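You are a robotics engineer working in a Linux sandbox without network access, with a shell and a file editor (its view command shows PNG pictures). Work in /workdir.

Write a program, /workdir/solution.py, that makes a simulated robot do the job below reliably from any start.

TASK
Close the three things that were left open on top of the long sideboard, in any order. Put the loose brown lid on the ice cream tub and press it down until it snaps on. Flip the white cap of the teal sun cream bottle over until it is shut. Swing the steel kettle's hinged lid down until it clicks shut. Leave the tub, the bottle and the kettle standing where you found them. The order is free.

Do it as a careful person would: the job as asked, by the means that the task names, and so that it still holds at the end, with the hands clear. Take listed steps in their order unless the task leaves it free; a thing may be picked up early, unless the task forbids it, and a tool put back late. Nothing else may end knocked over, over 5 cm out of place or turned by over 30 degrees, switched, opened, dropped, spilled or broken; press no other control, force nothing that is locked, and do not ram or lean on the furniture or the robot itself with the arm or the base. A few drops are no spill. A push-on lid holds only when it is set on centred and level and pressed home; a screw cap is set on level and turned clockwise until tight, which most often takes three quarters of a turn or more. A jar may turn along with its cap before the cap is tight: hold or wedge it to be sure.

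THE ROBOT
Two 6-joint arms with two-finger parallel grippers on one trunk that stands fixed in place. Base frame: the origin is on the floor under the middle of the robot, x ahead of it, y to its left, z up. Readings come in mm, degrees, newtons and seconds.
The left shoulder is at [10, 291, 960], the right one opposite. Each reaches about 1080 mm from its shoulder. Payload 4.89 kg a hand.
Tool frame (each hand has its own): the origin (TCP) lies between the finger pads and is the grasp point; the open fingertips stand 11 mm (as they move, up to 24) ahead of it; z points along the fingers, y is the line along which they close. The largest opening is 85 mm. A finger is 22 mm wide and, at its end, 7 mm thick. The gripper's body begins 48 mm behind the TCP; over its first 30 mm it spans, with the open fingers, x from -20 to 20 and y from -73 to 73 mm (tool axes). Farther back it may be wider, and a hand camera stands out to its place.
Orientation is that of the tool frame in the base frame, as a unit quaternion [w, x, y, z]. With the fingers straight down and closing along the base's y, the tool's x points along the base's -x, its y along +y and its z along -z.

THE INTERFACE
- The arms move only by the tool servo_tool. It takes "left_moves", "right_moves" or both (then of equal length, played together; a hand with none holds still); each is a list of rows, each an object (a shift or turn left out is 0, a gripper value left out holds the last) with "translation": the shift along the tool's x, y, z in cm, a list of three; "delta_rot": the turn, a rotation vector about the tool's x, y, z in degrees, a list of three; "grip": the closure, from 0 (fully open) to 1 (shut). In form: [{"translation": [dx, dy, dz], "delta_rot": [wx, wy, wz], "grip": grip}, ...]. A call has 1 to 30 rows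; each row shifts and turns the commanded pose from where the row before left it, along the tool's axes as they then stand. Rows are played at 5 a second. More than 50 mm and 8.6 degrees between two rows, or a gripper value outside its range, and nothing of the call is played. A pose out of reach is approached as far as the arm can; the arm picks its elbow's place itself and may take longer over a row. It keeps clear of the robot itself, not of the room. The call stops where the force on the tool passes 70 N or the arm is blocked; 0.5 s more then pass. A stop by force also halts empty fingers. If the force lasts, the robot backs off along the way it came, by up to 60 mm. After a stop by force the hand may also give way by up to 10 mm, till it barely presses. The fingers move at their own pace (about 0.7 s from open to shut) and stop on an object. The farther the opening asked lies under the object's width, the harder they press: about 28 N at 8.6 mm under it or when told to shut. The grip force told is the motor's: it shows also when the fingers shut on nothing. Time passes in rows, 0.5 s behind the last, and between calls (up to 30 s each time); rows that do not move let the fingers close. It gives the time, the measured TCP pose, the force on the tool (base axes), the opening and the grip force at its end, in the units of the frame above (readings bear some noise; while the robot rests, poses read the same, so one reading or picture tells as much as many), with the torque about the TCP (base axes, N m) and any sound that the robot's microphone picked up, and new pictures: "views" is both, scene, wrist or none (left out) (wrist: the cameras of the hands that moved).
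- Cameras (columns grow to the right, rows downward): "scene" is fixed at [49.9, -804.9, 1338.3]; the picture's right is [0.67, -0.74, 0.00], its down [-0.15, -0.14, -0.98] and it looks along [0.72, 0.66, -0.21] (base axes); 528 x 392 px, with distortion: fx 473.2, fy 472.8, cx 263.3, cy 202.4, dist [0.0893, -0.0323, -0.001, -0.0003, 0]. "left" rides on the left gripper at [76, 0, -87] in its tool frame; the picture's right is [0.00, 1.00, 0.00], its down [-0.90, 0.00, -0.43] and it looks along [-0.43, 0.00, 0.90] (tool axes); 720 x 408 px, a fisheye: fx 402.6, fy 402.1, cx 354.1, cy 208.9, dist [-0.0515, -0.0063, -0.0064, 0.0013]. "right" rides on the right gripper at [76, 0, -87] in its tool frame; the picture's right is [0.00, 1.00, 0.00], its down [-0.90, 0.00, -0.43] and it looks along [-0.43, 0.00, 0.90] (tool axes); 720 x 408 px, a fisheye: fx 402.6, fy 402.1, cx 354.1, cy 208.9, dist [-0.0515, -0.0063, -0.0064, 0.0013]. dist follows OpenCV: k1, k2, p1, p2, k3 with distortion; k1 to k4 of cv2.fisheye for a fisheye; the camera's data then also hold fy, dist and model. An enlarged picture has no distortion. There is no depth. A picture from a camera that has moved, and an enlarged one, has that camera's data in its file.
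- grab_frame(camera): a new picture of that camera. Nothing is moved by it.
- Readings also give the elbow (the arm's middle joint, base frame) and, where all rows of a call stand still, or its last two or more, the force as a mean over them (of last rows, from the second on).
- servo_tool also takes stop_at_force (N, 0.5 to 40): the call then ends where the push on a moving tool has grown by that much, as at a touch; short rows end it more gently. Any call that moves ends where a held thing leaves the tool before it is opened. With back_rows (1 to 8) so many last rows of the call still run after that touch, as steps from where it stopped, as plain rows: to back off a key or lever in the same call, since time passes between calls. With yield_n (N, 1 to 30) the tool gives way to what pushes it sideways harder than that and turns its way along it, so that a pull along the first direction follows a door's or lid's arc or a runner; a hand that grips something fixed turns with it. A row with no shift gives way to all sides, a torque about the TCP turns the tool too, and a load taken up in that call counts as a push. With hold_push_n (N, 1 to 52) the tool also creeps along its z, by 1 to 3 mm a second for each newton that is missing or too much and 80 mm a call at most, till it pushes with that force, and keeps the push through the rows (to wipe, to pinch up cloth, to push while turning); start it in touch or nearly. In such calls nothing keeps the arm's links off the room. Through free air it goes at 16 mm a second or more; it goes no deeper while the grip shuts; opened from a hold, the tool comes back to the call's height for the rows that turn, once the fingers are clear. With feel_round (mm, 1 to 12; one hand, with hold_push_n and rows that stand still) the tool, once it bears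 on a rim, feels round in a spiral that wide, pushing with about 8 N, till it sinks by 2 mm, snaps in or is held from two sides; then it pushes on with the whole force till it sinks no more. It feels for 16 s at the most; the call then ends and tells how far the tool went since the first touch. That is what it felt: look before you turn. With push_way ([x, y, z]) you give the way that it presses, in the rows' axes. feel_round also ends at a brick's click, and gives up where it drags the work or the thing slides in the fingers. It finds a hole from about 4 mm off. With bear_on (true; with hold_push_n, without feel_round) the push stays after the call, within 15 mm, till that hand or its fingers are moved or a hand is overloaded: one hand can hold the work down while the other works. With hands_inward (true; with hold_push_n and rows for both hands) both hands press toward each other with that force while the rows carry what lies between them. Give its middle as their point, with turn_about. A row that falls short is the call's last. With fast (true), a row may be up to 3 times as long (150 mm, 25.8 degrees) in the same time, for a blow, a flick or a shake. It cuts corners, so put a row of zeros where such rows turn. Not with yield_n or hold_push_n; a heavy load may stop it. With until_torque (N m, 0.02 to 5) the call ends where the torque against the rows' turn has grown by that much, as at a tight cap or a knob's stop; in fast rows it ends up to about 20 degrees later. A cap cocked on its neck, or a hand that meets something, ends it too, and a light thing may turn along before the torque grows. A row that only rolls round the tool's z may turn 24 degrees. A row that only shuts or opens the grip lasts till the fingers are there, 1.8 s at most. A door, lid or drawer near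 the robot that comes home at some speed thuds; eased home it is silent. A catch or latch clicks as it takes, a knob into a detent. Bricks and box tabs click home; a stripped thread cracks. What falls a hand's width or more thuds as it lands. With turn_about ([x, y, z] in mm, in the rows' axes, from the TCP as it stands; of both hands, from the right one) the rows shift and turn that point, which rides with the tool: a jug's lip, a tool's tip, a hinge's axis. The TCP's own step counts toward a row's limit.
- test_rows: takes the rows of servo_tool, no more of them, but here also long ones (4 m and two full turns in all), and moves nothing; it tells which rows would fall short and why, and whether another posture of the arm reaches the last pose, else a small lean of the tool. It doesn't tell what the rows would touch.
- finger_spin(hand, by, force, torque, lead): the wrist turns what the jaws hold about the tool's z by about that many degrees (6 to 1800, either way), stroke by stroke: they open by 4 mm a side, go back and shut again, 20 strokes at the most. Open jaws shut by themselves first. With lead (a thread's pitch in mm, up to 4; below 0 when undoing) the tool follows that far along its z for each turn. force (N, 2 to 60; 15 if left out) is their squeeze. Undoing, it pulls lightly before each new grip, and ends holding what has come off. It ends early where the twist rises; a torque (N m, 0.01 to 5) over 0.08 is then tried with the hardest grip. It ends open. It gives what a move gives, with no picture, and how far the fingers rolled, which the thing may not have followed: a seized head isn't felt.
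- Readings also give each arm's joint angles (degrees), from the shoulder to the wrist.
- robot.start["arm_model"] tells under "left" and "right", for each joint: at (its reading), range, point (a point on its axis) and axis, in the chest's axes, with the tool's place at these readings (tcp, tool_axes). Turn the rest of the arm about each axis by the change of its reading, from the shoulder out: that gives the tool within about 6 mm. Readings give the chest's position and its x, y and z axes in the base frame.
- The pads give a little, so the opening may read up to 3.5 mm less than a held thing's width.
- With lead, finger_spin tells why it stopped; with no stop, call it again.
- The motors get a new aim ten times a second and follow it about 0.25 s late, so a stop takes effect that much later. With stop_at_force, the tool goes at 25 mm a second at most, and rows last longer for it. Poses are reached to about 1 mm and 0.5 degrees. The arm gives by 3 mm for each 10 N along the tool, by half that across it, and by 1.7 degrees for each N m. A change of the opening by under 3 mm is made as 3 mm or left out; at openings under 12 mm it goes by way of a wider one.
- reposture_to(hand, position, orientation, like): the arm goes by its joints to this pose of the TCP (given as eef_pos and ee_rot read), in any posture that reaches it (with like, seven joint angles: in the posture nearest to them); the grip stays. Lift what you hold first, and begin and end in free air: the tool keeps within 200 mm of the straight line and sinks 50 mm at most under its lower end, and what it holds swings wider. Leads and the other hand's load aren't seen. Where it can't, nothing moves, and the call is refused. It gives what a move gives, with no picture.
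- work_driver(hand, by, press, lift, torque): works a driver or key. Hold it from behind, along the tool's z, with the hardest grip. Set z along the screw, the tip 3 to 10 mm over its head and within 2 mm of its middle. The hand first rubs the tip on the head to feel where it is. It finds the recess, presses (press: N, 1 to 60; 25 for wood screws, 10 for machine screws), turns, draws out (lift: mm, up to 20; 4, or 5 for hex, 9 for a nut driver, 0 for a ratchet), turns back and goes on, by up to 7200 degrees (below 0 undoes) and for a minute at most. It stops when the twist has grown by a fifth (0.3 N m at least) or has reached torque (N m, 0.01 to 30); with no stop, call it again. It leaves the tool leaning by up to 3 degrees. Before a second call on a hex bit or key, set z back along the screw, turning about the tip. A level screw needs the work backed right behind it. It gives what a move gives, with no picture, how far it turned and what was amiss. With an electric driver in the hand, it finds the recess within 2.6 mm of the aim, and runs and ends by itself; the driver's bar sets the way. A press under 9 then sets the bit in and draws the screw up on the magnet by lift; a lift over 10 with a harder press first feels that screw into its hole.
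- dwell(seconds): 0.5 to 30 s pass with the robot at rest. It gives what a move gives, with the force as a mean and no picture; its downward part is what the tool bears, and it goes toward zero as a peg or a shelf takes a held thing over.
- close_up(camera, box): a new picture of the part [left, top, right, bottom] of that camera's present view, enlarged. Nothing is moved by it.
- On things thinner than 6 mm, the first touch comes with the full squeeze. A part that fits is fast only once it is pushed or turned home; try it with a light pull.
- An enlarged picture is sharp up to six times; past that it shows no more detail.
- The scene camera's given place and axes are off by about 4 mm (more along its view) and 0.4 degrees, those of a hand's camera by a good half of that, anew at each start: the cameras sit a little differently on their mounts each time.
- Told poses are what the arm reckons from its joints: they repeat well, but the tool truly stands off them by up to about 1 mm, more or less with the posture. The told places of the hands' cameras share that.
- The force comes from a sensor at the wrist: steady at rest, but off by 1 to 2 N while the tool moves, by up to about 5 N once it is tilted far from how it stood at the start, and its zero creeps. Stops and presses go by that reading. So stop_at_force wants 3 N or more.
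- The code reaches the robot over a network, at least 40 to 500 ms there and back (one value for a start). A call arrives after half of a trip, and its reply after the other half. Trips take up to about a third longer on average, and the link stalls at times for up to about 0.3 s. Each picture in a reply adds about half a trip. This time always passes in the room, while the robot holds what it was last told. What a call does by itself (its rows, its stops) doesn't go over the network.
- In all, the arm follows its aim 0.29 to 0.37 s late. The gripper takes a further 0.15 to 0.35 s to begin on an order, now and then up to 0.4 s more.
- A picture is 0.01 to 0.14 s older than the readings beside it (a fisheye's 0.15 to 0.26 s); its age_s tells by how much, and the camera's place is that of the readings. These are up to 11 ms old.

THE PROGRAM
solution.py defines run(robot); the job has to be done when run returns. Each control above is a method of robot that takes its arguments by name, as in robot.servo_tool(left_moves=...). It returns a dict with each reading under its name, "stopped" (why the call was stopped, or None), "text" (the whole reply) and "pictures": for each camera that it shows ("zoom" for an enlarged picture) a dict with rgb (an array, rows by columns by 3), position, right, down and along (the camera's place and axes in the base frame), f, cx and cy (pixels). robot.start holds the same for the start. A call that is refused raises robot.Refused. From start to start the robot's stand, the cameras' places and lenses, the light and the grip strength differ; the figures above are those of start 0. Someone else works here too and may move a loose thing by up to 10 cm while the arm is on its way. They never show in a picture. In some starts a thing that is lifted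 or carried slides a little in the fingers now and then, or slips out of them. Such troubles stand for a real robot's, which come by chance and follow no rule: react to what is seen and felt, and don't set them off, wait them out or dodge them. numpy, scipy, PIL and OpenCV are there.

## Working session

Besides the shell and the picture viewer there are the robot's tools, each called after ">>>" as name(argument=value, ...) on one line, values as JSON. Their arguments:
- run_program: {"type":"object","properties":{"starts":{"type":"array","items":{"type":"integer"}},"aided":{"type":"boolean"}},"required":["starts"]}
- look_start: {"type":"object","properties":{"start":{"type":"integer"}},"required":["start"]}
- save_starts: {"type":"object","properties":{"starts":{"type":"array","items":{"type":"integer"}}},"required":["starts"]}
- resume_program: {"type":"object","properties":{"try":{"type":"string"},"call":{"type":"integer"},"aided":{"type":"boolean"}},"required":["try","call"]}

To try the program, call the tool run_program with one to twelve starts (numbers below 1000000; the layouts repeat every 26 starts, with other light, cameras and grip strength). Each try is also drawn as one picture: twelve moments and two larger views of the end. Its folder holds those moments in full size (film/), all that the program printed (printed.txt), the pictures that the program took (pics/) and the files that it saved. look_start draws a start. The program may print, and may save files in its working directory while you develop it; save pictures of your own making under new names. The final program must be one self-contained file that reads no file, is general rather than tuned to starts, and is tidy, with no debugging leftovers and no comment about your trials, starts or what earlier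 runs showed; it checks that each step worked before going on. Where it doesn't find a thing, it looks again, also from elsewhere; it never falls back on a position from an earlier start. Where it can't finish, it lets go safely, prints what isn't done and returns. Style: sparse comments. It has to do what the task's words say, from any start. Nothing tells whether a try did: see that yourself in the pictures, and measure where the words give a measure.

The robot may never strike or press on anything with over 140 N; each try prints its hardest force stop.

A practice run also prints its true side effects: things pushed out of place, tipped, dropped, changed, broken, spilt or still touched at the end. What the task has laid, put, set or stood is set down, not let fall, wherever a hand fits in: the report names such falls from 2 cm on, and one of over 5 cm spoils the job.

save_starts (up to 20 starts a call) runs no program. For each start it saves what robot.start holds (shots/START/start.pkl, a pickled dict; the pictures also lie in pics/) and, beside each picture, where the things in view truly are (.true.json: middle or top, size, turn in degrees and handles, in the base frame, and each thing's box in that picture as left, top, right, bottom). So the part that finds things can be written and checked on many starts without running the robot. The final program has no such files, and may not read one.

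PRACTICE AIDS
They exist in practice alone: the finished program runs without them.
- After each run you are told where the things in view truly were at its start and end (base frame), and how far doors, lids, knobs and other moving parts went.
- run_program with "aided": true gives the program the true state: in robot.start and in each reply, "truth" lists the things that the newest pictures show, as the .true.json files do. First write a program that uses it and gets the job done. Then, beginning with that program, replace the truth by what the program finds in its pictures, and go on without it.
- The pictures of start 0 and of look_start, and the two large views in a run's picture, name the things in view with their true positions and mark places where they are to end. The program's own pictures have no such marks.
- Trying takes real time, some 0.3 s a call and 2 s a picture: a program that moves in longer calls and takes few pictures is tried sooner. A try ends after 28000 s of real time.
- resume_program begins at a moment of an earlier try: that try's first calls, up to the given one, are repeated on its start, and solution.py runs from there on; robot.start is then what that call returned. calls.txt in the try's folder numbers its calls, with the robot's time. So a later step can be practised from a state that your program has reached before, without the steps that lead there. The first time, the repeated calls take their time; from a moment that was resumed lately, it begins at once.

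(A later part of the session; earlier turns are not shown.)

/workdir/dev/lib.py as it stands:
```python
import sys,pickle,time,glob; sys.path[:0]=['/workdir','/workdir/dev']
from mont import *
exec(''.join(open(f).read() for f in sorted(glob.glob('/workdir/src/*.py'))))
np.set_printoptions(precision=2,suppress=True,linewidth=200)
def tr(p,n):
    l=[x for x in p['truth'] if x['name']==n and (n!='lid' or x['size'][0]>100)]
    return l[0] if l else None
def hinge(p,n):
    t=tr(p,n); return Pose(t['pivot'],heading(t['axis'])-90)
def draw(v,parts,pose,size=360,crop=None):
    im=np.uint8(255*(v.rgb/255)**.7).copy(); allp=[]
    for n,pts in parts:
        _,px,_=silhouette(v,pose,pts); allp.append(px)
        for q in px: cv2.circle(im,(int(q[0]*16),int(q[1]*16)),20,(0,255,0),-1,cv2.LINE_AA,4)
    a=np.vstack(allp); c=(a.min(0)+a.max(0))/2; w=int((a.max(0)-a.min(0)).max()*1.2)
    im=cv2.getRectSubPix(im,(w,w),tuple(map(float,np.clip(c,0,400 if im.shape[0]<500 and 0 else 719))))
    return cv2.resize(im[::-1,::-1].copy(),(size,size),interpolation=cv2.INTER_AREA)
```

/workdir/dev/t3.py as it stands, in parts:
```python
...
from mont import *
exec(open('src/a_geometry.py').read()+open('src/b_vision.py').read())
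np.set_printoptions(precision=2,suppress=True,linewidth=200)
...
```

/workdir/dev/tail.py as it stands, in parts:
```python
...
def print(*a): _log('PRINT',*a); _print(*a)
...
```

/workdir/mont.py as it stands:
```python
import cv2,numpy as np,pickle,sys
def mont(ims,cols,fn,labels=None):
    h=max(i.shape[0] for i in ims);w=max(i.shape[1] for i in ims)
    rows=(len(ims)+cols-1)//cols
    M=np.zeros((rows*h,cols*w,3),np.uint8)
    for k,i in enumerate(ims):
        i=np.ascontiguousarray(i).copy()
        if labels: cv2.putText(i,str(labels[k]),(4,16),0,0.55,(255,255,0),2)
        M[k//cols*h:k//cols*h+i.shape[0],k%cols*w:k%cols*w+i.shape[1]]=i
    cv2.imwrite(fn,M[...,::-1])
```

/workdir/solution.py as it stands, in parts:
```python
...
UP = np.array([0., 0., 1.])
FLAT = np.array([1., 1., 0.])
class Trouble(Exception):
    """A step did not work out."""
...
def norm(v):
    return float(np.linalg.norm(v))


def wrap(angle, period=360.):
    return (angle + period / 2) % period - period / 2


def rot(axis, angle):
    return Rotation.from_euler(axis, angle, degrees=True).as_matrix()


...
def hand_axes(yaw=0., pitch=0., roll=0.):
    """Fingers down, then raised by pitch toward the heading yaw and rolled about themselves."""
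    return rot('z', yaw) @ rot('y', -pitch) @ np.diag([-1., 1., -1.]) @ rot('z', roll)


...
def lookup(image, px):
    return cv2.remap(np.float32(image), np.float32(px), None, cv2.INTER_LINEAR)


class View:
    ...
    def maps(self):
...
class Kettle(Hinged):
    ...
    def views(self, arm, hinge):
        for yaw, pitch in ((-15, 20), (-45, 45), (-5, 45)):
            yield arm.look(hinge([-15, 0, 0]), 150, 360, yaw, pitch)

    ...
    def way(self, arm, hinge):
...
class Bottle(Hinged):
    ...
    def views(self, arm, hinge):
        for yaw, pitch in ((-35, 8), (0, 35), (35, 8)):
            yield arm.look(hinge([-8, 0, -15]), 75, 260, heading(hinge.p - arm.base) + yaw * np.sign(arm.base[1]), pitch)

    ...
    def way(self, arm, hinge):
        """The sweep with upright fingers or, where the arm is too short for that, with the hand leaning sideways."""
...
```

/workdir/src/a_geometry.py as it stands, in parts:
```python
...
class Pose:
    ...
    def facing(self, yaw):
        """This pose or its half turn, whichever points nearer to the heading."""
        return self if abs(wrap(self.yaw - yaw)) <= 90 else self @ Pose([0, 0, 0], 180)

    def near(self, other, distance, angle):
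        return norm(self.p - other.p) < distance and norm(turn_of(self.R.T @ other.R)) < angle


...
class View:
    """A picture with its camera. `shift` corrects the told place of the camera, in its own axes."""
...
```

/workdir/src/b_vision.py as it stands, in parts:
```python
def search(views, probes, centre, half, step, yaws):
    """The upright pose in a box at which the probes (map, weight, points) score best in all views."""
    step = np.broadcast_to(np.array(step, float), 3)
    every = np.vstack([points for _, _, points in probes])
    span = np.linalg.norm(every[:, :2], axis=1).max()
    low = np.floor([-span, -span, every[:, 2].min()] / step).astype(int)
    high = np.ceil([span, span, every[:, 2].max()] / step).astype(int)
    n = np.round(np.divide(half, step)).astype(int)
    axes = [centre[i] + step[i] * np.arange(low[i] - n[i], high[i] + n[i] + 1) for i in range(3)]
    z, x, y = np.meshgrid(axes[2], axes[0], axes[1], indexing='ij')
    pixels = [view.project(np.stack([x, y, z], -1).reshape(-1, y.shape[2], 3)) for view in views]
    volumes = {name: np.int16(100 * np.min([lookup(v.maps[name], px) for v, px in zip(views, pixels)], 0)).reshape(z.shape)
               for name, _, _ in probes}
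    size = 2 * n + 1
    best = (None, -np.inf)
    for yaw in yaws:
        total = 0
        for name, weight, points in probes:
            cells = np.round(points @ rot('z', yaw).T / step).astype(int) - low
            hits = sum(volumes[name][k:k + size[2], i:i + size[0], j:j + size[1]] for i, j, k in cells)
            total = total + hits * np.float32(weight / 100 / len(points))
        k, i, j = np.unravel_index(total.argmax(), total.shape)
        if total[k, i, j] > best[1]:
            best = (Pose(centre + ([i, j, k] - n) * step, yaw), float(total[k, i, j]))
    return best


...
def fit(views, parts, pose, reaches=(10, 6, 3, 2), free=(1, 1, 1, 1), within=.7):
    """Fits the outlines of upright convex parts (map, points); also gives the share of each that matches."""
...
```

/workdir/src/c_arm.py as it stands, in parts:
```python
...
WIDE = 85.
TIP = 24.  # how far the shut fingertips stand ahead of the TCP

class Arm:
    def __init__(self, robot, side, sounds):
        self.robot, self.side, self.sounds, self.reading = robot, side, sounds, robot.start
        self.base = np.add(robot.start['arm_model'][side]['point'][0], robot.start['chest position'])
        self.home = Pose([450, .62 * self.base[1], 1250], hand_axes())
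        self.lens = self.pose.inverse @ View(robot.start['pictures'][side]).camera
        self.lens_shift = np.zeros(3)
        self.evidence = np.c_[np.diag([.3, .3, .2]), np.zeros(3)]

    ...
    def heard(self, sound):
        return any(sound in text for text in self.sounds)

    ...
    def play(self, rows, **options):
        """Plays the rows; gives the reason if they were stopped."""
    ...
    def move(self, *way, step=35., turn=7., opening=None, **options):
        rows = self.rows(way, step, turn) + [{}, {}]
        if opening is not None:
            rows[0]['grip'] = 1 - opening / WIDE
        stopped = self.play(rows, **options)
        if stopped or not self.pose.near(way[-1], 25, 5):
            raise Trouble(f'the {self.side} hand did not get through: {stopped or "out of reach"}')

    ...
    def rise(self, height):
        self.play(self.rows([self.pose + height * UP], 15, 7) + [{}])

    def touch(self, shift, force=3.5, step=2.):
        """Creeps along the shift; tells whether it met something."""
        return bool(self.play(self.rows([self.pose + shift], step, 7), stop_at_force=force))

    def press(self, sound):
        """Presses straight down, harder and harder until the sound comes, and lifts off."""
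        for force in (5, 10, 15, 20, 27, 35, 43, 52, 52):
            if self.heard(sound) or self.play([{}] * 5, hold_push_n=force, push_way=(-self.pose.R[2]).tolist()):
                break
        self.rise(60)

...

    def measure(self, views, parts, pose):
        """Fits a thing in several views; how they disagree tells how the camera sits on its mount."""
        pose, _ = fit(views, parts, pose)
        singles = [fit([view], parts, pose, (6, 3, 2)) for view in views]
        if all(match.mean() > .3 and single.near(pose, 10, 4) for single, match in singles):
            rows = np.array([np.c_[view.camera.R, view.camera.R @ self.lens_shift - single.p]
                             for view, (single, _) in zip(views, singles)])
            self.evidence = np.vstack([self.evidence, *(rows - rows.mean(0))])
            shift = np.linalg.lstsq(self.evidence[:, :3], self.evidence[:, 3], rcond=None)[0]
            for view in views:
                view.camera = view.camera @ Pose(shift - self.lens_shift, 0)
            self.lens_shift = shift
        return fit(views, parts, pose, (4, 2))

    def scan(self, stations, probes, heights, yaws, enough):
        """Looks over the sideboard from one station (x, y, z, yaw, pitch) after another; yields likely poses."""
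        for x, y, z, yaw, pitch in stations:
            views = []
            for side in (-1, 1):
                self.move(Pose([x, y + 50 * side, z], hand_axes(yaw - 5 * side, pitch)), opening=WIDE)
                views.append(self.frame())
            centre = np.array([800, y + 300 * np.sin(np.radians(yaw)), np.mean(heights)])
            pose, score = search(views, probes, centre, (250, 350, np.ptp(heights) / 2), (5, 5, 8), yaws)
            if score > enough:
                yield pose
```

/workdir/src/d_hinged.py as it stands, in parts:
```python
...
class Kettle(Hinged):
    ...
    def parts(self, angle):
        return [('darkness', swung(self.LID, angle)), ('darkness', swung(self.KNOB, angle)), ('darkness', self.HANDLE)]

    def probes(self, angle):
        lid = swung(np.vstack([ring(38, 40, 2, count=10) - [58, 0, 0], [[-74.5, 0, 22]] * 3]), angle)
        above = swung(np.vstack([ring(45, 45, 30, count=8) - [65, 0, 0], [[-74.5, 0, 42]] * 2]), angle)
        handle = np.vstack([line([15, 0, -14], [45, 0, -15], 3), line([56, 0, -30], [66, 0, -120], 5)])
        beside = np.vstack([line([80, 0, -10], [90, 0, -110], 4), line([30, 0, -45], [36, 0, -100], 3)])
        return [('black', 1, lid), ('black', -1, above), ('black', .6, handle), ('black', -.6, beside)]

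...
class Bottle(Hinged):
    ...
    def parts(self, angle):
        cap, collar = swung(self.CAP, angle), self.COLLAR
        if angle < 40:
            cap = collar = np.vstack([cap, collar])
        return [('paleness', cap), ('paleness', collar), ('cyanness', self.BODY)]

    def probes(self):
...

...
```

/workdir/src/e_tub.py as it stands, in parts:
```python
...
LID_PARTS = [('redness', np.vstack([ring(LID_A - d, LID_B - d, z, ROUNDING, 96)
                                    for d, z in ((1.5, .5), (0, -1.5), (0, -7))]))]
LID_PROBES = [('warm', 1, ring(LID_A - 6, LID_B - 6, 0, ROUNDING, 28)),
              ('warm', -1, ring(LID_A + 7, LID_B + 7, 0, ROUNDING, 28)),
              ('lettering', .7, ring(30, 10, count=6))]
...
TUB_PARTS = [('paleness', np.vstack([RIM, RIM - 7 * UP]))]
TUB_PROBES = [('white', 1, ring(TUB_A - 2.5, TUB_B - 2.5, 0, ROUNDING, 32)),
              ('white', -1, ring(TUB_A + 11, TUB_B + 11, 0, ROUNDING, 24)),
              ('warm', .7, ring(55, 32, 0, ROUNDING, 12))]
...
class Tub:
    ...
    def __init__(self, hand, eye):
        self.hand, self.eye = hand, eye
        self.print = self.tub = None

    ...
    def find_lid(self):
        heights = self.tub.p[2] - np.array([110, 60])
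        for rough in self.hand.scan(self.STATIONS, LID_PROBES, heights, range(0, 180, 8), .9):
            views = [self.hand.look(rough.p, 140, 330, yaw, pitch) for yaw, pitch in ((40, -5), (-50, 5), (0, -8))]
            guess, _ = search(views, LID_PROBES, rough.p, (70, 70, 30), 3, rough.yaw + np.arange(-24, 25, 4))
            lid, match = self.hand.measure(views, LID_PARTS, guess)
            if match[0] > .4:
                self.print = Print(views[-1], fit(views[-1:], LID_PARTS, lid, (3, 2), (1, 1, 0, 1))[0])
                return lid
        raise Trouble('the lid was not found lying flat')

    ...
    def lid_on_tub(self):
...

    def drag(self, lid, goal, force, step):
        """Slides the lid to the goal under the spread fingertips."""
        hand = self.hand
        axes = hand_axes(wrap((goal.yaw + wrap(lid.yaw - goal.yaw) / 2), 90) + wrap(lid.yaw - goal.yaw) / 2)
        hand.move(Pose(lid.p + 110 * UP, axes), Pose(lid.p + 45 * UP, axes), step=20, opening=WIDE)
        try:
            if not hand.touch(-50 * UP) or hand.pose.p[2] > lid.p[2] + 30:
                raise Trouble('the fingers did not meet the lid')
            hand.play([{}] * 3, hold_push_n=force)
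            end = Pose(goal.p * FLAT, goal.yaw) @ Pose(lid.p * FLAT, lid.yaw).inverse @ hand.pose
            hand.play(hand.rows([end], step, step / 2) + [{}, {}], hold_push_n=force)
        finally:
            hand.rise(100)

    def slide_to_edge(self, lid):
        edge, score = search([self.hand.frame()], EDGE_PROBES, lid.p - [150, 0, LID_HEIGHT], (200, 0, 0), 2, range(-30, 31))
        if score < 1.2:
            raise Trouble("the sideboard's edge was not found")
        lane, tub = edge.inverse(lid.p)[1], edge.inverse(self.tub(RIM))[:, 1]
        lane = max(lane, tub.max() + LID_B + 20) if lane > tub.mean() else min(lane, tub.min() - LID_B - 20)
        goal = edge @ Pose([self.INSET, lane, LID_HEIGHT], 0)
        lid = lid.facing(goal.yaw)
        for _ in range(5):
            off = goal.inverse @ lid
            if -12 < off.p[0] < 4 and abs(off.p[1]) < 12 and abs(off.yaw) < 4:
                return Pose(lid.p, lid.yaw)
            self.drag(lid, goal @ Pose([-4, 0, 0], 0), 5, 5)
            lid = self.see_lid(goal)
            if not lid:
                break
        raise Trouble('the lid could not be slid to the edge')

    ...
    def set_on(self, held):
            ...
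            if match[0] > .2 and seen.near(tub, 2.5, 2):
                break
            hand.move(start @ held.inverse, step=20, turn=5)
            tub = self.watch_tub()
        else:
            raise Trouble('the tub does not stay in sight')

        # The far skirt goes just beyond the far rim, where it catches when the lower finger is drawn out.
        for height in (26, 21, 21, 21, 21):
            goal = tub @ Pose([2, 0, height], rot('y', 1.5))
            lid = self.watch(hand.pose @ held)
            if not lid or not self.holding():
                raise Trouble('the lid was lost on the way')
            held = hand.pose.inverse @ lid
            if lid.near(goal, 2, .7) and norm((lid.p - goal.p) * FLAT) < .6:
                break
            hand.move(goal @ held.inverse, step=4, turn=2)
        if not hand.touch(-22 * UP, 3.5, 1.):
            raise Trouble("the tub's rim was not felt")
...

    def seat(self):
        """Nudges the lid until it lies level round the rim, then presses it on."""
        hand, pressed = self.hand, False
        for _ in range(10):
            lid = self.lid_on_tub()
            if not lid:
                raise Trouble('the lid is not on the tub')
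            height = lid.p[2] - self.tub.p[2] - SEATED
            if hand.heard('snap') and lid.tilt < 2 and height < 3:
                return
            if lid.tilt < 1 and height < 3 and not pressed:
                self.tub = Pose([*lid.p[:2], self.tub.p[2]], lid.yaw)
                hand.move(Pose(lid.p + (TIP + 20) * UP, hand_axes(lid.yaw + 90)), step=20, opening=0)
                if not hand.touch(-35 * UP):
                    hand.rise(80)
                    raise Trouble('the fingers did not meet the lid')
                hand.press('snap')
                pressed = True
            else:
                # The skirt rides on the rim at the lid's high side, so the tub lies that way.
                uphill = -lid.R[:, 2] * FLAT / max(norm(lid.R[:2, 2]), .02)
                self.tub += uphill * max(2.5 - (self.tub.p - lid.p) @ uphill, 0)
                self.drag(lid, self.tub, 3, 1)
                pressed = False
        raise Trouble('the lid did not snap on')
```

```bash
cd /workdir && head -22 runs/013_start0/log.txt | cut -c1-170; cat > dev/t10.py <<'EOF'
exec(open('dev/lib.py').read())
L=pickle.load(open('runs/013_start0/log.pkl','rb'))
K=Kettle(0,0); ims=[]
for p in L[2:5]:
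    print({k:v for k,v in p.items() if k not in('rgb','truth')},p['rgb'].shape)
    v=View(p); ims.append(draw(v,K.parts(82),hinge(p,'kettle lid'),400))
for p in [p for p in L if 'find_tub' in p['tag'] and 'zoom' in p['tag']][:3]:
    t=tr(p,'ice cream tub'); v=View(p); ims.append(draw(v,TUB_PARTS,Pose(np.add(t['centre'],[0,0,45]),t['yaw']),400))
mont(ims,3,'v/a.png')
EOF
python3 dev/t10.py
```

```text
1 clear_hands/go_home/move l t2 [449.7, 260.5, 1249.9] F [-0.3, -0.2, 0.3] op 85.1    TRUE ice  [791, 83, 839] y-97.0 t0 | TRUE flip 130.0 [768, -66, 937] y-7 | TRUE kett
2 clear_hands/go_home/move r t5 [450.4, -259.9, 1249.9] F [-1.2, -0.8, -0.6] op 85.1    
3 find/scan/move r t7 [560.1, -340.5, 1199.8] F [-1.1, 0.0, -1.1] op 85.1    
4 find/scan/frame PIC 0 
5 find/scan/move r t10 [559.8, -240.1, 1200.9] F [-0.7, -0.6, 0.0] op 85.1    TRUE sun  [754, -64, 866] y-97.0 t0
6 find/scan/frame PIC 1 
    search scan (<845.0 -452.4 1018.0 y75.0 t0.0>, 1.488659381866455) 
8 find/views/look/move r t14 [691.3, -427.1, 1212.3] F [-0.9, -0.8, -0.4] op 85.1    
9 find/views/look/zoom PIC 2 
11 find/views/look/move r t18 [683.8, -308.3, 1129.5] F [-1.2, 0.0, -1.0] op 85.1    
12 find/views/look/zoom PIC 3 
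14 find/views/look/move r t22 [617.7, -447.5, 1129.5] F [-0.8, -0.4, -0.2] op 85.1    
15 find/views/look/zoom PIC 4 
    search find (<860.0 -462.4 1013.0 y80.0 t0.0>, 1.5414917469024658) 
    fit best (<858.9 -458.2 1011.3 y82.4 t0.0>, array([0.59, 0.38, 0.25])) 
    fit measure (<858.9 -458.2 1011.3 y82.4 t0.0>, array([0.56, 0.28, 0.15])) 
    fit measure (<857.5 -457.1 1010.6 y80.9 t0.0>, array([0.29, 0.4 , 0.23])) 
    fit measure (<862.7 -462.1 1009.7 y83.3 t0.0>, array([0.69, 0.62, 0.35])) 
    fit measure (<856.5 -457.9 1010.5 y82.8 t0.0>, array([0.64, 0.59, 0.26])) 
    fit measure (<855.2 -457.8 1011.4 y81.6 t0.0>, array([0.11, 0.08, 0.02])) 
    measure identify (<855.2 -457.8 1011.4 y81.6 t0.0>, array([0.11, 0.08, 0.02])) [-8.27  1.72 -1.97]
    fit best (<855.8 -466.0 1014.8 y85.3 t0.0>, array([0.31, 0.15, 0.32])) 
{'position': array([ 593.3, -400.3, 1269.6]), 'right': array([0.26, 0.97, 0.  ]), 'down': array([ 0.68, -0.18,  0.71]), 'along': array([ 0.69, -0.18, -0.7 ]), 'f': 801.8, 'cx': 362.7, 'cy': 359.5, 'age_s': 0.158, 'tag': 'find/views/look/zoom', 'cam': 'right', 'call': 9} (720, 720, 3)
{'position': array([ 601.9, -225.8, 1138.3]), 'right': array([0.71, 0.71, 0.  ]), 'down': array([ 0.23, -0.23,  0.94]), 'along': array([ 0.67, -0.67, -0.33]), 'f': 804.6, 'cx': 364.2, 'cy': 360.8, 'age_s': 0.185, 'tag': 'find/views/look/zoom', 'cam': 'right', 'call': 12} (720, 720, 3)
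{'position': array([ 502. , -435.8, 1138.1]), 'right': array([ 0.09,  1.  , -0.  ]), 'down': array([ 0.33, -0.03,  0.94]), 'along': array([ 0.94, -0.09, -0.33]), 'f': 805.8, 'cx': 358.8, 'cy': 360.9, 'age_s': 0.176, 'tag': 'find/views/look/zoom', 'cam': 'right', 'call': 15} (720, 720, 3)
```

View /workdir/v/a.png

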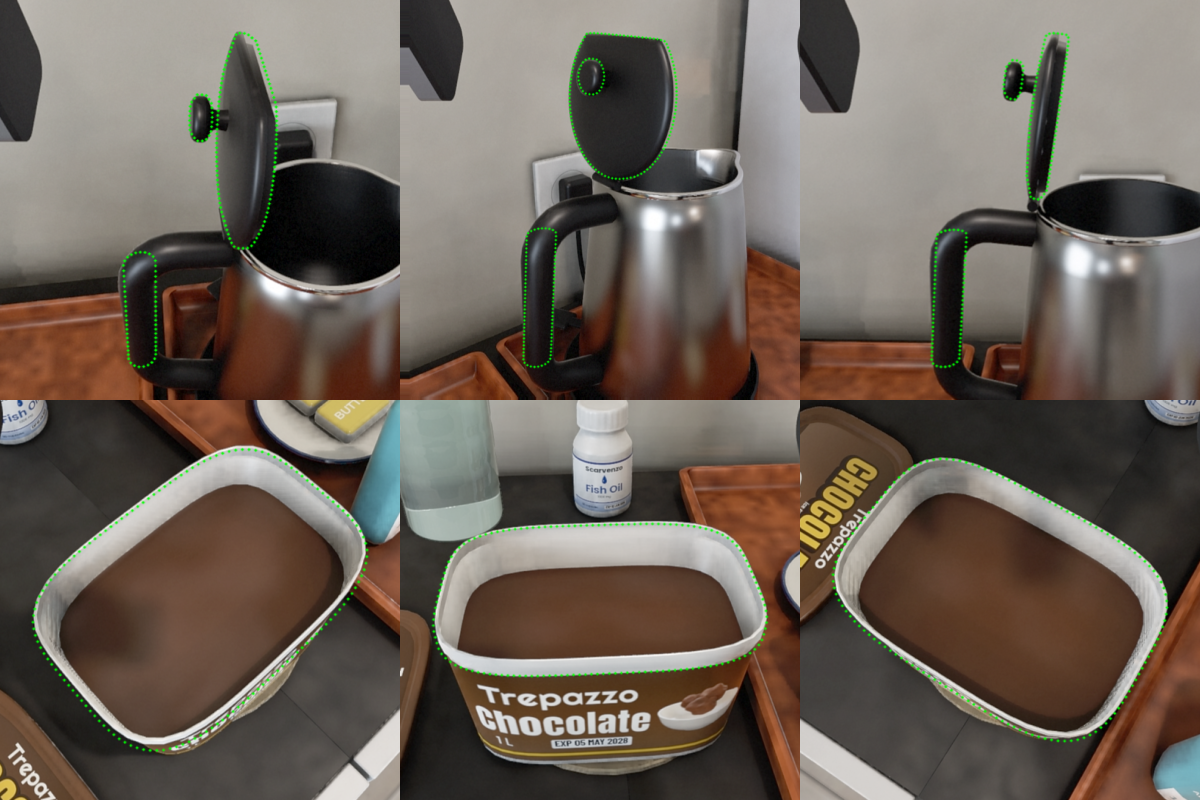

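```bash
cd /workdir && python3 - <<'EOF'
s=open('src/c_arm.py').read()
a=s.index('    def measure('); b=s.index('    def scan(')
s=s[:a]+'''    def measure(self, views, parts, pose):
        """Fits a thing in several views; how they disagree tells how the camera sits on its mount."""
        pose, _ = fit(views, parts, pose)
        singles = [fit([view], parts, pose) for view in views]
        if all(match.mean() > .55 and single.near(pose, 15, 4) for single, match in singles):
            trust = np.diag([1.5, 1.5, .7])
            place = np.vstack([trust @ view.camera.R.T for view in views])
            rows = np.vstack([trust @ np.c_[np.eye(3), self.lens_shift - single.p @ view.camera.R]
                              for view, (single, _) in zip(views, singles)])
            self.evidence = np.vstack([self.evidence, rows - place @ np.linalg.pinv(place) @ rows])
            shift = np.linalg.pinv(self.evidence[:, :3]) @ self.evidence[:, 3]
            for view in views:
                view.camera = view.camera @ Pose(shift - self.lens_shift, 0)
            self.lens_shift = shift
        return fit(views, parts, pose, within=1.5)

'''+s[b:]
s=s.replace("np.diag([.3, .3, .2])","np.diag([.55, .55, .35])")
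open('src/c_arm.py','w').write(s)
s=open('src/b_vision.py').read()
s=s.replace("np.min([lookup","np.mean([lookup")
open('src/b_vision.py','w').write(s)
EOF
cat >> dev/lib.py <<'EOF'
def fake():
    a=Arm.__new__(Arm); a.lens_shift=np.zeros(3); a.evidence=np.c_[np.diag([.55,.55,.35]),np.zeros(3)]; return a
Pose.__repr__=lambda s:f'<{s.p[0]:.1f} {s.p[1]:.1f} {s.p[2]:.1f} y{s.yaw:.1f} t{s.tilt:.1f}>'
EOF
cat > dev/t10.py <<'EOF'
exec(open('dev/lib.py').read())
L=pickle.load(open('runs/013_start0/log.pkl','rb'))
for i,p in enumerate(L[:32]): print(i,p['tag'],end=' | ')
print()
K=Kettle(0,0); B=Bottle(0,0)
def V(a,b): return [View(p) for p in L[a:b]]
print(search(V(0,2),K.probes(82),np.array([800,-350,1010]),(250,350,80),(5,5,8),range(0,360,15)))
g=search(V(2,5),K.probes(82),np.array([845,-452,1018]),(110,110,50),5,range(0,360,10)); print(g,fit(V(2,5),K.parts(82),g[0],within=2))
print(search(V(7,9),B.probes(),np.array([800,0,940]),(250,350,80),(5,5,8),range(0,180,30)))
g=search(V(9,12),B.probes(),np.array([760,-68,932]),(70,70,50),4,range(0,180,15)); a=fake(); g=g[0].facing(0)@Pose(-B.MIDDLE,0)
print(g,[fit([v],B.parts(130),g) for v in V(9,12)],a.measure(V(9,12),B.parts(130),g),a.lens_shift)
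a=fake()
for k,pr,pa,z in ((14,TUB_PROBES,TUB_PARTS,885),(19,TUB_PROBES,TUB_PARTS,885),(24,LID_PROBES,LID_PARTS,800)):
    r=search(V(k,k+2),pr,np.array([800,260,z]),(250,350,75),(5,5,8),range(0,180,8))
    g=search(V(k+2,k+5),pr,r[0].p,(70,70,30),3,r[0].yaw+np.arange(-24,25,4)); print(r,g)
    print([fit([v],pa,g[0]) for v in V(k+2,k+5)],'\n',a.measure(V(k+2,k+5),pa,g[0]),a.lens_shift)
EOF
time python3 dev/t10.py
```

```text
0 find/scan/frame | 1 find/scan/frame | 2 find/views/look/zoom | 3 find/views/look/zoom | 4 find/views/look/zoom | 5 frame | 6 views/look/zoom | 7 find/scan/frame | 8 find/scan/frame | 9 find/views/look/zoom | 10 find/views/look/zoom | 11 find/views/look/zoom | 12 frame | 13 views/look/zoom | 14 find_tub/scan/frame | 15 find_tub/scan/frame | 16 find_tub/look/zoom | 17 find_tub/look/zoom | 18 find_tub/look/zoom | 19 find_tub/scan/frame | 20 find_tub/scan/frame | 21 find_tub/look/zoom | 22 find_tub/look/zoom | 23 find_tub/look/zoom | 24 find_lid/scan/frame | 25 find_lid/scan/frame | 26 find_lid/look/zoom | 27 find_lid/look/zoom | 28 find_lid/look/zoom | 29 slide_to_edge/frame | 30 slide_to_edge/see_lid/look/zoom | 31 carry/watch_tub/look/zoom | 
(<890.0 -470.0 994.0 y75.0 t0.0>, 1.3986071348190308)
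(<860.0 -462.0 1013.0 y80.0 t0.0>, 1.2338132858276367) (<858.8 -458.1 1011.4 y82.4 t0.0>, array([0.61, 0.41, 0.23]))
(<755.0 -65.0 932.0 y150.0 t0.0>, 1.743499994277954)
<767.5 -60.0 932.0 y0.0 t0.0> [(<769.0 -64.7 934.4 y-5.7 t0.0>, array([0.86, 0.95, 0.57])), (<768.9 -65.2 935.8 y-5.9 t0.0>, array([0.54, 0.91, 0.43])), (<767.9 -65.7 936.5 y-6.7 t0.0>, array([0.72, 0.94, 0.64]))] (<768.1 -65.2 936.1 y-6.3 t0.0>, array([0.79, 0.91, 0.66])) [ 0.49  0.11 -0.64]
(<790.0 80.0 877.0 y88.0 t0.0>, 1.39927077293396) (<793.0 83.0 880.0 y80.0 t0.0>, 1.455520749092102)
[(<793.1 80.9 883.5 y83.2 t0.0>, array([0.93])), (<787.0 81.6 888.1 y83.5 t0.0>, array([0.69])), (<792.8 83.3 882.9 y83.4 t0.0>, array([0.91]))] 
 (<791.7 81.7 880.4 y83.5 t0.0>, array([0.84])) [-0.56 -2.42  2.67]
(<795.0 75.0 869.0 y88.0 t0.0>, 1.2154791355133057) (<792.0 81.0 878.0 y84.0 t0.0>, 1.4399999380111694)
[(<793.1 81.0 883.6 y83.1 t0.0>, array([0.94])), (<786.6 81.6 888.1 y83.5 t0.0>, array([0.69])), (<792.8 83.2 882.9 y83.4 t0.0>, array([0.94]))] 
 (<791.9 82.0 882.0 y83.6 t0.0>, array([0.8])) [-0.9  -4.01  4.68]
(<810.0 250.0 800.0 y168.0 t0.0>, 1.6957142353057861) (<813.0 247.0 800.0 y172.0 t0.0>, 1.5860238075256348)
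[(<812.1 251.8 800.6 y173.2 t0.0>, array([0.87])), (<813.0 249.8 800.6 y173.3 t0.0>, array([0.73])), (<812.9 251.2 800.7 y173.2 t0.0>, array([0.94]))] 
 (<811.9 250.9 801.3 y173.2 t0.0>, array([0.77])) [-1.2  -4.56  4.47]
real	0m3.798s
user	0m3.595s
sys	0m0.348s
```

```bash
cd /workdir && python3 - <<'EOF'
def sub(f,a,b):
    s=open(f).read(); assert s.count(a)==1,(f,a,s.count(a)); open(f,'w').write(s.replace(a,b))
sub('src/b_vision.py','''    volumes = {name: np.int16(100 * np.mean([lookup(v.maps[name], px) for v, px in zip(views, pixels)], 0)).reshape(z.shape)
               for name, _, _ in probes}
''','''    volumes = {}
    for name in {name for name, _, _ in probes}:
        seen = np.array([lookup(view.maps[name], px) for view, px in zip(views, pixels)])
        volumes[name] = np.int16(50 * (seen.min(0) + seen.mean(0))).reshape(z.shape)
''')
sub('src/c_arm.py','match.mean() > .55','match.min() > .4')
f='src/e_tub.py'
sub(f,"fit(views[-1:], LID_PARTS, lid, (3, 2), (1, 1, 0, 1))[0])","fit(views[-1:], LID_PARTS, lid)[0])")
s=open(f).read(); a=s.index('    def drag('); b=s.index('    def slide_to_edge')
s=s[:a]+'''    def meet(self, lid, opening):
        """Sets the fingertips on the middle of the lid."""
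        hand, axes = self.hand, hand_axes(wrap(lid.yaw, 90))
        hand.move(Pose(lid.p + 120 * UP, axes), Pose(lid.p + 45 * UP, axes), step=20, opening=opening)
        if not hand.touch(-50 * UP) or hand.pose.p[2] > lid.p[2] + 36:
            hand.rise(100)
            raise Trouble('the fingers did not meet the lid')

    def drag(self, lid, goal, force, step):
        """Slides the lid to the goal under the fingertips."""
        hand = self.hand
        hand.play([{}] * 3, hold_push_n=force)
        end = Pose(goal.p * FLAT, goal.yaw) @ Pose(lid.p * FLAT, lid.yaw).inverse @ hand.pose
        hand.play(hand.rows([end], step, step / 2) + [{}, {}], hold_push_n=force)
        hand.rise(100)

'''+s[b:]
a=s.index('    def seat(')
s=s[:a]+'''    def seat(self):
        """Nudges the lid until it lies level round the rim, then presses it on."""
        pressed = False
        for _ in range(10):
            lid = self.lid_on_tub()
            if not lid:
                raise Trouble('the lid is not on the tub')
            if self.hand.heard('snap') and lid.tilt < 2:
                return
            askew = abs(wrap(lid.yaw - self.tub.yaw))
            if lid.tilt < 1.1 and askew < 3 and not pressed:
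                self.meet(lid, 0)
                self.hand.press('snap')
                pressed = True
            else:
                # The skirt rides on the rim at the lid's high side, so the tub lies that way.
                uphill = -lid.R[:, 2] * FLAT / max(norm(lid.R[:2, 2]), .02)
                self.tub += uphill * max(3.5 - (self.tub.p - lid.p) @ uphill, 0)
                self.meet(lid, WIDE if askew > 1.5 else 0)
                self.drag(lid, self.tub, 3, 1)
                pressed = False
        raise Trouble('the lid did not snap on')
'''
open(f,'w').write(s)
sub(f,'''                return Pose(lid.p, lid.yaw)
            self.drag(''','''                return Pose([*lid.p[:2], self.felt_height or lid.p[2]], lid.yaw)
            self.meet(lid, WIDE)
            self.felt_height = self.hand.pose.p[2] - OPEN_TIP
            self.drag(''')
sub(f,"self.print = self.tub = None","self.print = self.tub = self.felt_height = None")
sub(f,"for height in (26, 21, 21, 21, 21):\n            goal = tub @ Pose([2, 0, height], rot('y', 1.5))\n","goal = tub @ Pose([3.5, 0, 26], rot('y', 1.5))\n        for _ in range(5):\n")
sub('src/c_arm.py',"TIP = 24.  # how far the shut fingertips stand ahead of the TCP","TIP, OPEN_TIP = 24., 10.7  # how far the shut and the open fingertips stand ahead of the TCP")
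EOF
cat > sub.py <<'EOF'
def sub(f,a,b):
    s=open(f).read(); assert s.count(a)==1,(f,a,s.count(a)); open(f,'w').write(s.replace(a,b))
def between(f,a,b,new):
    s=open(f).read(); i=s.index(a); j=s.index(b,i) if b else len(s); open(f,'w').write(s[:i]+new+s[j:])
EOF
cat src/*.py dev/tail.py > solution.py && python3 -c "import solution"
```

```text
(no output)
```

>>> run_program(starts=[116,117,118,119,120,121,122,123], aided=true)

```text
start 116: the program ran to its end; ended at 267 s after 198 calls; force stops 0; side effects: none; picture: runs/014_start116/film.png
truly, at the start (base frame, mm): ice cream tub middle [759.0, 189.0, 839.0], turned -89.0 degrees; flip cap middle [768.0, 39.0, 948.0], turned to 130.0 degrees (shut 0.0, open 130.0); kettle lid middle [899.0, -345.0, 1069.0], turned to 81.8 degrees (shut 0.0, open 82.0); sun cream bottle middle [742.0, 39.0, 866.0], turned -89.0 degrees
truly, at the end (base frame, mm): ice cream tub middle [759.0, 189.0, 839.0], turned -89.0 degrees; flip cap middle [741.0, 39.0, 938.0], turned to -0.0 degrees (shut 0.0, open 130.0); kettle lid middle [900.0, -395.0, 1012.0], turned to -0.0 degrees (shut 0.0, open 82.0)
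truly, parts that move: flip cap turns from 0 (shut) to 130 (open) degrees: 130 at the start, -0 to 130 on the way, -0 at the end; kettle lid turns from 0 (shut) to 82 (open) degrees: 81.8 at the start, -0 to 81.8 on the way, -0 at the end; kettle switch turns from 0 (shut) to 14 (open) degrees: 0 at the start, 0 to 0 on the way, 0 at the end; china drawer slides from 0 (shut) to 303 (open) mm: 0 at the start, 0 to 0 on the way, 0 at the end
the ice cream tub: the left hand did not get through: out of reach
the ice cream tub: the sideboard's edge was not found
the ice cream tub: the sideboard's edge was not found
the ice cream tub: the sideboard's edge was not found
Not closed: the ice cream tub

start 117: the program ran to its end; ended at 290 s after 181 calls; force stops 0; side effects: none; picture: runs/014_start117/film.png
truly, at the start (base frame, mm): ice cream tub middle [743.0, 148.0, 839.0], turned -93.0 degrees; flip cap middle [741.0, -2.0, 948.0], turned to 130.0 degrees (shut 0.0, open 130.0); kettle lid middle [843.0, -395.0, 1069.0], turned to 81.8 degrees (shut 0.0, open 82.0); sun cream bottle middle [715.0, -1.0, 866.0], turned -93.0 degrees
truly, at the end (base frame, mm): ice cream tub middle [743.0, 148.0, 839.0], turned -93.0 degrees; flip cap middle [741.0, -2.0, 948.0], turned to 130.0 degrees (shut 0.0, open 130.0); kettle lid middle [840.0, -445.0, 1012.0], turned to -0.0 degrees (shut 0.0, open 82.0)
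truly, parts that move: flip cap turns from 0 (shut) to 130 (open) degrees: 130 at the start, 130 to 130 on the way, 130 at the end; kettle lid turns from 0 (shut) to 82 (open) degrees: 81.8 at the start, -0 to 81.8 on the way, -0 at the end; kettle switch turns from 0 (shut) to 14 (open) degrees: 0 at the start, 0 to 0 on the way, 0 at the end; china drawer slides from 0 (shut) to 303 (open) mm: 0 at the start, 0 to 0 on the way, 0 at the end
the sun cream bottle: it is no longer where it was seen
the sun cream bottle: it is no longer where it was seen
the sun cream bottle: it is no longer where it was seen
the sun cream bottle: it is no longer where it was seen
Not closed: the sun cream bottle

start 118: the program ran to its end; ended at 233 s after 142 calls; force stops 0; side effects: none; picture: runs/014_start118/film.png
truly, at the start (base frame, mm): ice cream tub middle [725.0, 157.0, 839.0], turned -95.0 degrees; flip cap middle [717.0, 7.0, 948.0], turned to 130.0 degrees (shut 0.0, open 130.0); kettle lid middle [803.0, -389.0, 1069.0], turned to 81.8 degrees (shut 0.0, open 82.0)
truly, at the end (base frame, mm): ice cream tub middle [724.0, 157.0, 839.0], turned -95.0 degrees; flip cap middle [690.0, 10.0, 938.0], turned to -0.0 degrees (shut 0.0, open 130.0); kettle lid middle [798.0, -439.0, 1012.0], turned to -0.0 degrees (shut 0.0, open 82.0)
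truly, parts that move: flip cap turns from 0 (shut) to 130 (open) degrees: 130 at the start, -0 to 130 on the way, -0 at the end; kettle lid turns from 0 (shut) to 82 (open) degrees: 81.8 at the start, -0 to 81.8 on the way, -0 at the end; kettle switch turns from 0 (shut) to 14 (open) degrees: 0 at the start, 0 to 0 on the way, 0 at the end; china drawer slides from 0 (shut) to 303 (open) mm: 0 at the start, 0 to 0 on the way, 0 at the end
All three are closed.

start 119: the program ran to its end; ended at 325 s after 196 calls; force stops 0; side effects: none; picture: runs/014_start119/film.png
truly, at the start (base frame, mm): ice cream tub middle [755.0, 231.0, 839.0], turned -86.0 degrees; flip cap middle [772.0, 81.0, 948.0], turned to 130.0 degrees (shut 0.0, open 130.0); kettle lid middle [924.0, -295.0, 1069.0], turned to 81.8 degrees (shut 0.0, open 82.0)
truly, at the end (base frame, mm): ice cream tub middle [755.0, 231.0, 839.0], turned -86.0 degrees; flip cap middle [745.0, 79.0, 938.0], turned to 0.0 degrees (shut 0.0, open 130.0); kettle lid middle [928.0, -345.0, 1012.0], turned to -0.0 degrees (shut 0.0, open 82.0)
truly, parts that move: flip cap turns from 0 (shut) to 130 (open) degrees: 130 at the start, 0 to 130 on the way, 0 at the end; kettle lid turns from 0 (shut) to 82 (open) degrees: 81.8 at the start, -0 to 81.8 on the way, -0 at the end; kettle switch turns from 0 (shut) to 14 (open) degrees: 0 at the start, 0 to 0 on the way, 0 at the end; china drawer slides from 0 (shut) to 303 (open) mm: 0 at the start, 0 to 0 on the way, 0 at the end
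the ice cream tub: the left hand did not get through: out of reach
the ice cream tub: the sideboard's edge was not found
the ice cream tub: the sideboard's edge was not found
the ice cream tub: the sideboard's edge was not found
Not closed: the ice cream tub

start 120: the program ran to its end; ended at 308 s after 196 calls; force stops 0; side effects: none; picture: runs/014_start120/film.png
truly, at the start (base frame, mm): ice cream tub middle [711.0, 116.0, 839.0], turned -96.0 degrees; flip cap middle [702.0, -34.0, 948.0], turned to 130.0 degrees (shut 0.0, open 130.0); kettle lid middle [786.0, -432.0, 1069.0], turned to 81.8 degrees (shut 0.0, open 82.0); sun cream bottle middle [676.0, -32.0, 866.0], turned -96.0 degrees
truly, at the end (base frame, mm): ice cream tub middle [711.0, 116.0, 839.0], turned -96.0 degrees; flip cap middle [676.0, -32.0, 938.0], turned to -0.0 degrees (shut 0.0, open 130.0); kettle lid middle [781.0, -481.0, 1012.0], turned to -0.0 degrees (shut 0.0, open 82.0)
truly, parts that move: flip cap turns from 0 (shut) to 130 (open) degrees: 130 at the start, -0 to 130 on the way, -0 at the end; kettle lid turns from 0 (shut) to 82 (open) degrees: 81.8 at the start, 0 to 81.8 on the way, -0 at the end; kettle switch turns from 0 (shut) to 14 (open) degrees: 0 at the start, 0 to 0 on the way, 0 at the end; china drawer slides from 0 (shut) to 303 (open) mm: 0 at the start, 0 to 0 on the way, 0 at the end
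the ice cream tub: the left hand did not get through: out of reach
the ice cream tub: the sideboard's edge was not found
the ice cream tub: the sideboard's edge was not found
the ice cream tub: the sideboard's edge was not found
Not closed: the ice cream tub

start 121: the program ran to its end; ended at 464 s after 329 calls; force stops 0; side effects: ice cream tub/cap on the floor; ice cream tub was pushed out of place; picture: runs/014_start121/film.png
truly, at the start (base frame, mm): ice cream tub middle [713.0, 165.0, 839.0], turned -94.0 degrees; flip cap middle [708.0, 15.0, 948.0], turned to 130.0 degrees (shut 0.0, open 130.0); kettle lid middle [803.0, -380.0, 1069.0], turned to 81.8 degrees (shut 0.0, open 82.0)
truly, at the end (base frame, mm): ice cream tub middle [797.0, 134.0, 839.0], turned -177.0 degrees; flip cap middle [708.0, 15.0, 948.0], turned to 130.0 degrees (shut 0.0, open 130.0); kettle lid middle [800.0, -429.0, 1012.0], turned to -0.0 degrees (shut 0.0, open 82.0)
truly, parts that move: flip cap turns from 0 (shut) to 130 (open) degrees: 130 at the start, 130 to 130 on the way, 130 at the end; kettle lid turns from 0 (shut) to 82 (open) degrees: 81.8 at the start, -0 to 81.8 on the way, -0 at the end; kettle switch turns from 0 (shut) to 14 (open) degrees: 0 at the start, 0 to 0 on the way, 0 at the end; china drawer slides from 0 (shut) to 303 (open) mm: 0 at the start, 0 to 0 on the way, 0 at the end
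the sun cream bottle: it is no longer where it was seen
the sun cream bottle: it is no longer where it was seen
the sun cream bottle: it is no longer where it was seen
the sun cream bottle: it is no longer where it was seen
the ice cream tub: the left hand did not get through: out of reach
the ice cream tub: the left hand cannot get near enough to look
the ice cream tub: the left hand cannot get near enough to look
the ice cream tub: the left hand cannot get near enough to look
Not closed: the sun cream bottle, the ice cream tub

start 122: the program ran to its end; ended at 281 s after 208 calls; force stops 0; side effects: none; picture: runs/014_start122/film.png
truly, at the start (base frame, mm): ice cream tub middle [723.0, 250.0, 839.0], turned -84.0 degrees; flip cap middle [744.0, 101.0, 948.0], turned to 130.0 degrees (shut 0.0, open 130.0); kettle lid middle [907.0, -271.0, 1069.0], turned to 81.8 degrees (shut 0.0, open 82.0)
truly, at the end (base frame, mm): ice cream tub middle [723.0, 250.0, 839.0], turned -84.0 degrees; flip cap middle [718.0, 98.0, 938.0], turned to 0.0 degrees (shut 0.0, open 130.0); kettle lid middle [912.0, -320.0, 1012.0], turned to -0.0 degrees (shut 0.0, open 82.0)
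truly, parts that move: flip cap turns from 0 (shut) to 130 (open) degrees: 130 at the start, 0 to 130 on the way, 0 at the end; kettle lid turns from 0 (shut) to 82 (open) degrees: 81.8 at the start, -0 to 81.8 on the way, -0 at the end; kettle switch turns from 0 (shut) to 14 (open) degrees: 0 at the start, 0 to 0 on the way, 0 at the end; china drawer slides from 0 (shut) to 303 (open) mm: 0 at the start, 0 to 0 on the way, 0 at the end
the ice cream tub: the left hand did not get through: out of reach
the ice cream tub: the sideboard's edge was not found
the ice cream tub: the sideboard's edge was not found
the ice cream tub: the sideboard's edge was not found
Not closed: the ice cream tub

start 123: the program ran to its end; ended at 246 s after 133 calls; force stops 0; side effects: none; picture: runs/014_start123/film.png
truly, at the start (base frame, mm): ice cream tub middle [687.0, 294.0, 839.0], turned -85.0 degrees; flip cap middle [707.0, 146.0, 948.0], turned to 130.0 degrees (shut 0.0, open 130.0); kettle lid middle [865.0, -228.0, 1069.0], turned to 81.8 degrees (shut 0.0, open 82.0)
truly, at the end (base frame, mm): ice cream tub middle [687.0, 295.0, 839.0], turned -85.0 degrees; flip cap middle [680.0, 143.0, 938.0], turned to -0.0 degrees (shut 0.0, open 130.0); kettle lid middle [870.0, -278.0, 1012.0], turned to -0.0 degrees (shut 0.0, open 82.0); lid middle [687.0, 295.0, 883.0], turned 95.0 degrees
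truly, parts that move: flip cap turns from 0 (shut) to 130 (open) degrees: 130 at the start, -0 to 130 on the way, -0 at the end; kettle lid turns from 0 (shut) to 82 (open) degrees: 81.8 at the start, -0 to 81.8 on the way, -0 at the end; kettle switch turns from 0 (shut) to 14 (open) degrees: 0 at the start, 0 to 0 on the way, 0 at the end; china drawer slides from 0 (shut) to 303 (open) mm: 0 at the start, 0 to 0 on the way, 0 at the end
All three are closed.
```

```bash
cd /workdir && for s in 116 119 120 122; do grep -m1 -B9 "PRINT the ice" runs/014_start$s/log.txt | cut -c1-190 | head -5; echo; done; grep -m1 -B22 "PRINT the ice" runs/014_start121/log.txt | cut -c1-200; grep -m1 -B4 "PRINT the sun" runs/014_start1{17,21}/log.txt | cut -c1-200; grep "search slide" runs/014_start116/log.txt
```

```text
96 carry/reposture l t144 [590.2, 349.7, 1010.2] F [2.7, 0.5, 0.4] op 85.1    
98 carry/watch_tub/look/move r t147 [642.4, 20.8, 1147.8] F [-0.1, -1.3, 0.8] op 85.1    
99 carry/watch_tub/look/zoom PIC 26 
    fit watch_tub (<760.4 194.1 879.6 y-89.2 t0.0>, array([0.88])) 
100 carry/move l t150 [541.2, 336.7, 824.6] F [1.5, 1.4, -0.1] op 38.0    

94 carry/reposture l t170 [590.1, 349.9, 1009.9] F [-1.7, 4.0, -7.6] op 84.8    
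96 carry/watch_tub/look/move r t174 [638.3, 63.1, 1148.4] F [-0.5, 0.4, 0.1] op 84.8    
97 carry/watch_tub/look/zoom PIC 26 
    fit watch_tub (<750.1 232.4 882.4 y-86.2 t0.0>, array([0.87])) 
98 carry/move l t177 [528.6, 363.7, 831.9] F [-1.5, 3.0, -6.2] op 38.0    

94 carry/reposture l t161 [589.4, 350.2, 1010.3] F [0.8, 4.4, -1.1] op 85.3    
96 carry/watch_tub/look/move r t164 [594.1, -52.8, 1148.8] F [-0.4, -0.8, 0.4] op 85.3    
97 carry/watch_tub/look/zoom PIC 26 
    fit watch_tub (<713.3 118.5 877.9 y-96.3 t0.0>, array([0.9])) 
98 carry/move l t168 [512.7, 286.4, 823.0] F [-0.9, 5.6, -0.7] op 38.4    

106 carry/reposture l t157 [590.3, 350.1, 1009.8] F [0.6, -1.2, 2.3] op 85.3    
108 carry/watch_tub/look/move r t160 [606.9, 81.7, 1148.8] F [0.2, -0.3, -0.1] op 85.3    
109 carry/watch_tub/look/zoom PIC 31 
    fit watch_tub (<720.4 249.0 883.2 y-84.3 t0.0>, array([0.91])) 
110 carry/move l t163 [491.4, 378.4, 836.0] F [-0.3, -0.5, 2.9] op 38.4    

    fit watch_tub (<717.1 165.1 879.2 y-94.5 t0.0>, array([0.84])) 
151 carry/set_on/move l t229 [707.8, 253.3, 912.0] F [-4.5, 0.7, 0.1] op 10.5    TRUE ice  [797, 134, 839] y-177.0 t0 | TRUE lid [793, 253, 894] y176.0 t12
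152 carry/set_on/zoom PIC 46 
    fit set_on (<714.3 166.8 879.2 y-95.8 t0.0>, array([0.02])) 
153 carry/set_on/move l t234 [554.7, 328.7, 915.8] F [-4.4, -1.9, 0.4] op 10.1    TRUE lid [553, 415, 907] y-93.0 t6
155 carry/set_on/watch_tub/look/move r t236 [596.0, -3.0, 1147.8] F [0.2, -0.1, -0.4] op 85.0    TRUE lid [553, 415, 908] y-93.0 t6
156 carry/set_on/watch_tub/look/zoom PIC 47 
    fit watch_tub (<720.8 175.9 860.4 y-99.1 t0.0>, array([0.02])) 
157 carry/set_on/watch_tub/frame PIC 48 
    search watch_tub (<800.4 132.0 873.0 y0.0 t0.0>, 1.1684582233428955) 
159 carry/set_on/watch_tub/look/move r t239 [682.3, -36.0, 1142.3] F [0.1, -0.6, -0.4] op 85.0    
160 carry/set_on/watch_tub/look/zoom PIC 49 
    fit watch_tub (<800.4 132.9 880.3 y3.1 t0.0>, array([0.81])) 
161 carry/set_on/move l t242 [625.9, 232.8, 914.6] F [-4.5, -1.5, 0.6] op 9.4    TRUE lid [620, 319, 906] y-90.0 t6
162 carry/put_back/move l t247 [555.7, 328.7, 817.2] F [-4.5, -2.3, 9.8] op 10.1    TRUE lid [554, 415, 822] y-93.0 t4
163 carry/put_back/touch l t250 [556.3, 328.6, 798.3] F [-2.1, -0.3, 12.0] op 14.4    TRUE lid [554, 414, 817] y-92.0 t14
164 carry/put_back/grip l t252 [556.8, 328.2, 799.8] F [-4.6, -1.6, 0.6] op 38.2   ['heard: thud'] 
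165 carry/put_back/move l t255 [507.5, 332.8, 789.5] F [-4.5, -1.4, 0.7] op 38.2    
166 carry/rise l t258 [506.9, 332.9, 960.3] F [-4.5, -1.7, 0.4] op 38.2    
167 carry/move l t260 [590.4, 349.5, 1009.5] F [-5.9, -1.8, 0.3] op 38.2    
168 carry/go_home/move r t264 [449.5, -260.2, 1249.7] F [-0.7, 0.9, -1.2] op 85.0    
169 carry/reposture l t268 [540.1, 350.1, 1020.6] F [-0.1, -0.5, -0.2] op 38.2    
PRINT the ice cream tub: the left hand did not get through: out of reach
runs/014_start117/log.txt-    measure identify (<700.6 1.3 929.9 y177.0 t0.0>, array([0.65, 0.65, 0.52])) [0. 0. 0.]
runs/014_start117/log.txt-44 move l t70 [654.4, 4.4, 1014.0] F [0.6, 0.2, 0.5] op 0.0    
runs/014_start117/log.txt-45 frame PIC 12 
runs/014_start117/log.txt-    fit shows (<698.5 1.6 929.9 y176.9 t0.0>, array([0.16, 0.16, 0.36])) 
runs/014_start117/log.txt:PRINT the sun cream bottle: it is no longer where it was seen
--
runs/014_start121/log.txt-    measure identify (<700.7 18.5 934.7 y-4.5 t0.0>, array([0.63, 0.67, 0.46])) [0. 0. 0.]
runs/014_start121/log.txt-46 move l t70 [746.9, 15.4, 1017.9] F [0.0, -0.1, -0.4] op 0.0    
runs/014_start121/log.txt-47 frame PIC 12 
runs/014_start121/log.txt-    fit shows (<696.1 19.6 934.7 y-4.2 t0.0>, array([0.64, 0.78, 0.67])) 
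runs/014_start121/log.txt:PRINT the sun cream bottle: it is no longer where it was seen
    search slide_to_edge (<641.2 359.1 786.7 y1.0 t0.0>, 1.7457575798034668) 
    search slide_to_edge (<639.8 358.3 786.1 y1.0 t0.0>, 1.1247475147247314) 
    search slide_to_edge (<639.7 358.2 786.2 y1.0 t0.0>, 1.0977778434753418) 
    search slide_to_edge (<639.6 358.1 786.3 y1.0 t0.0>, 1.1269696950912476) 
```

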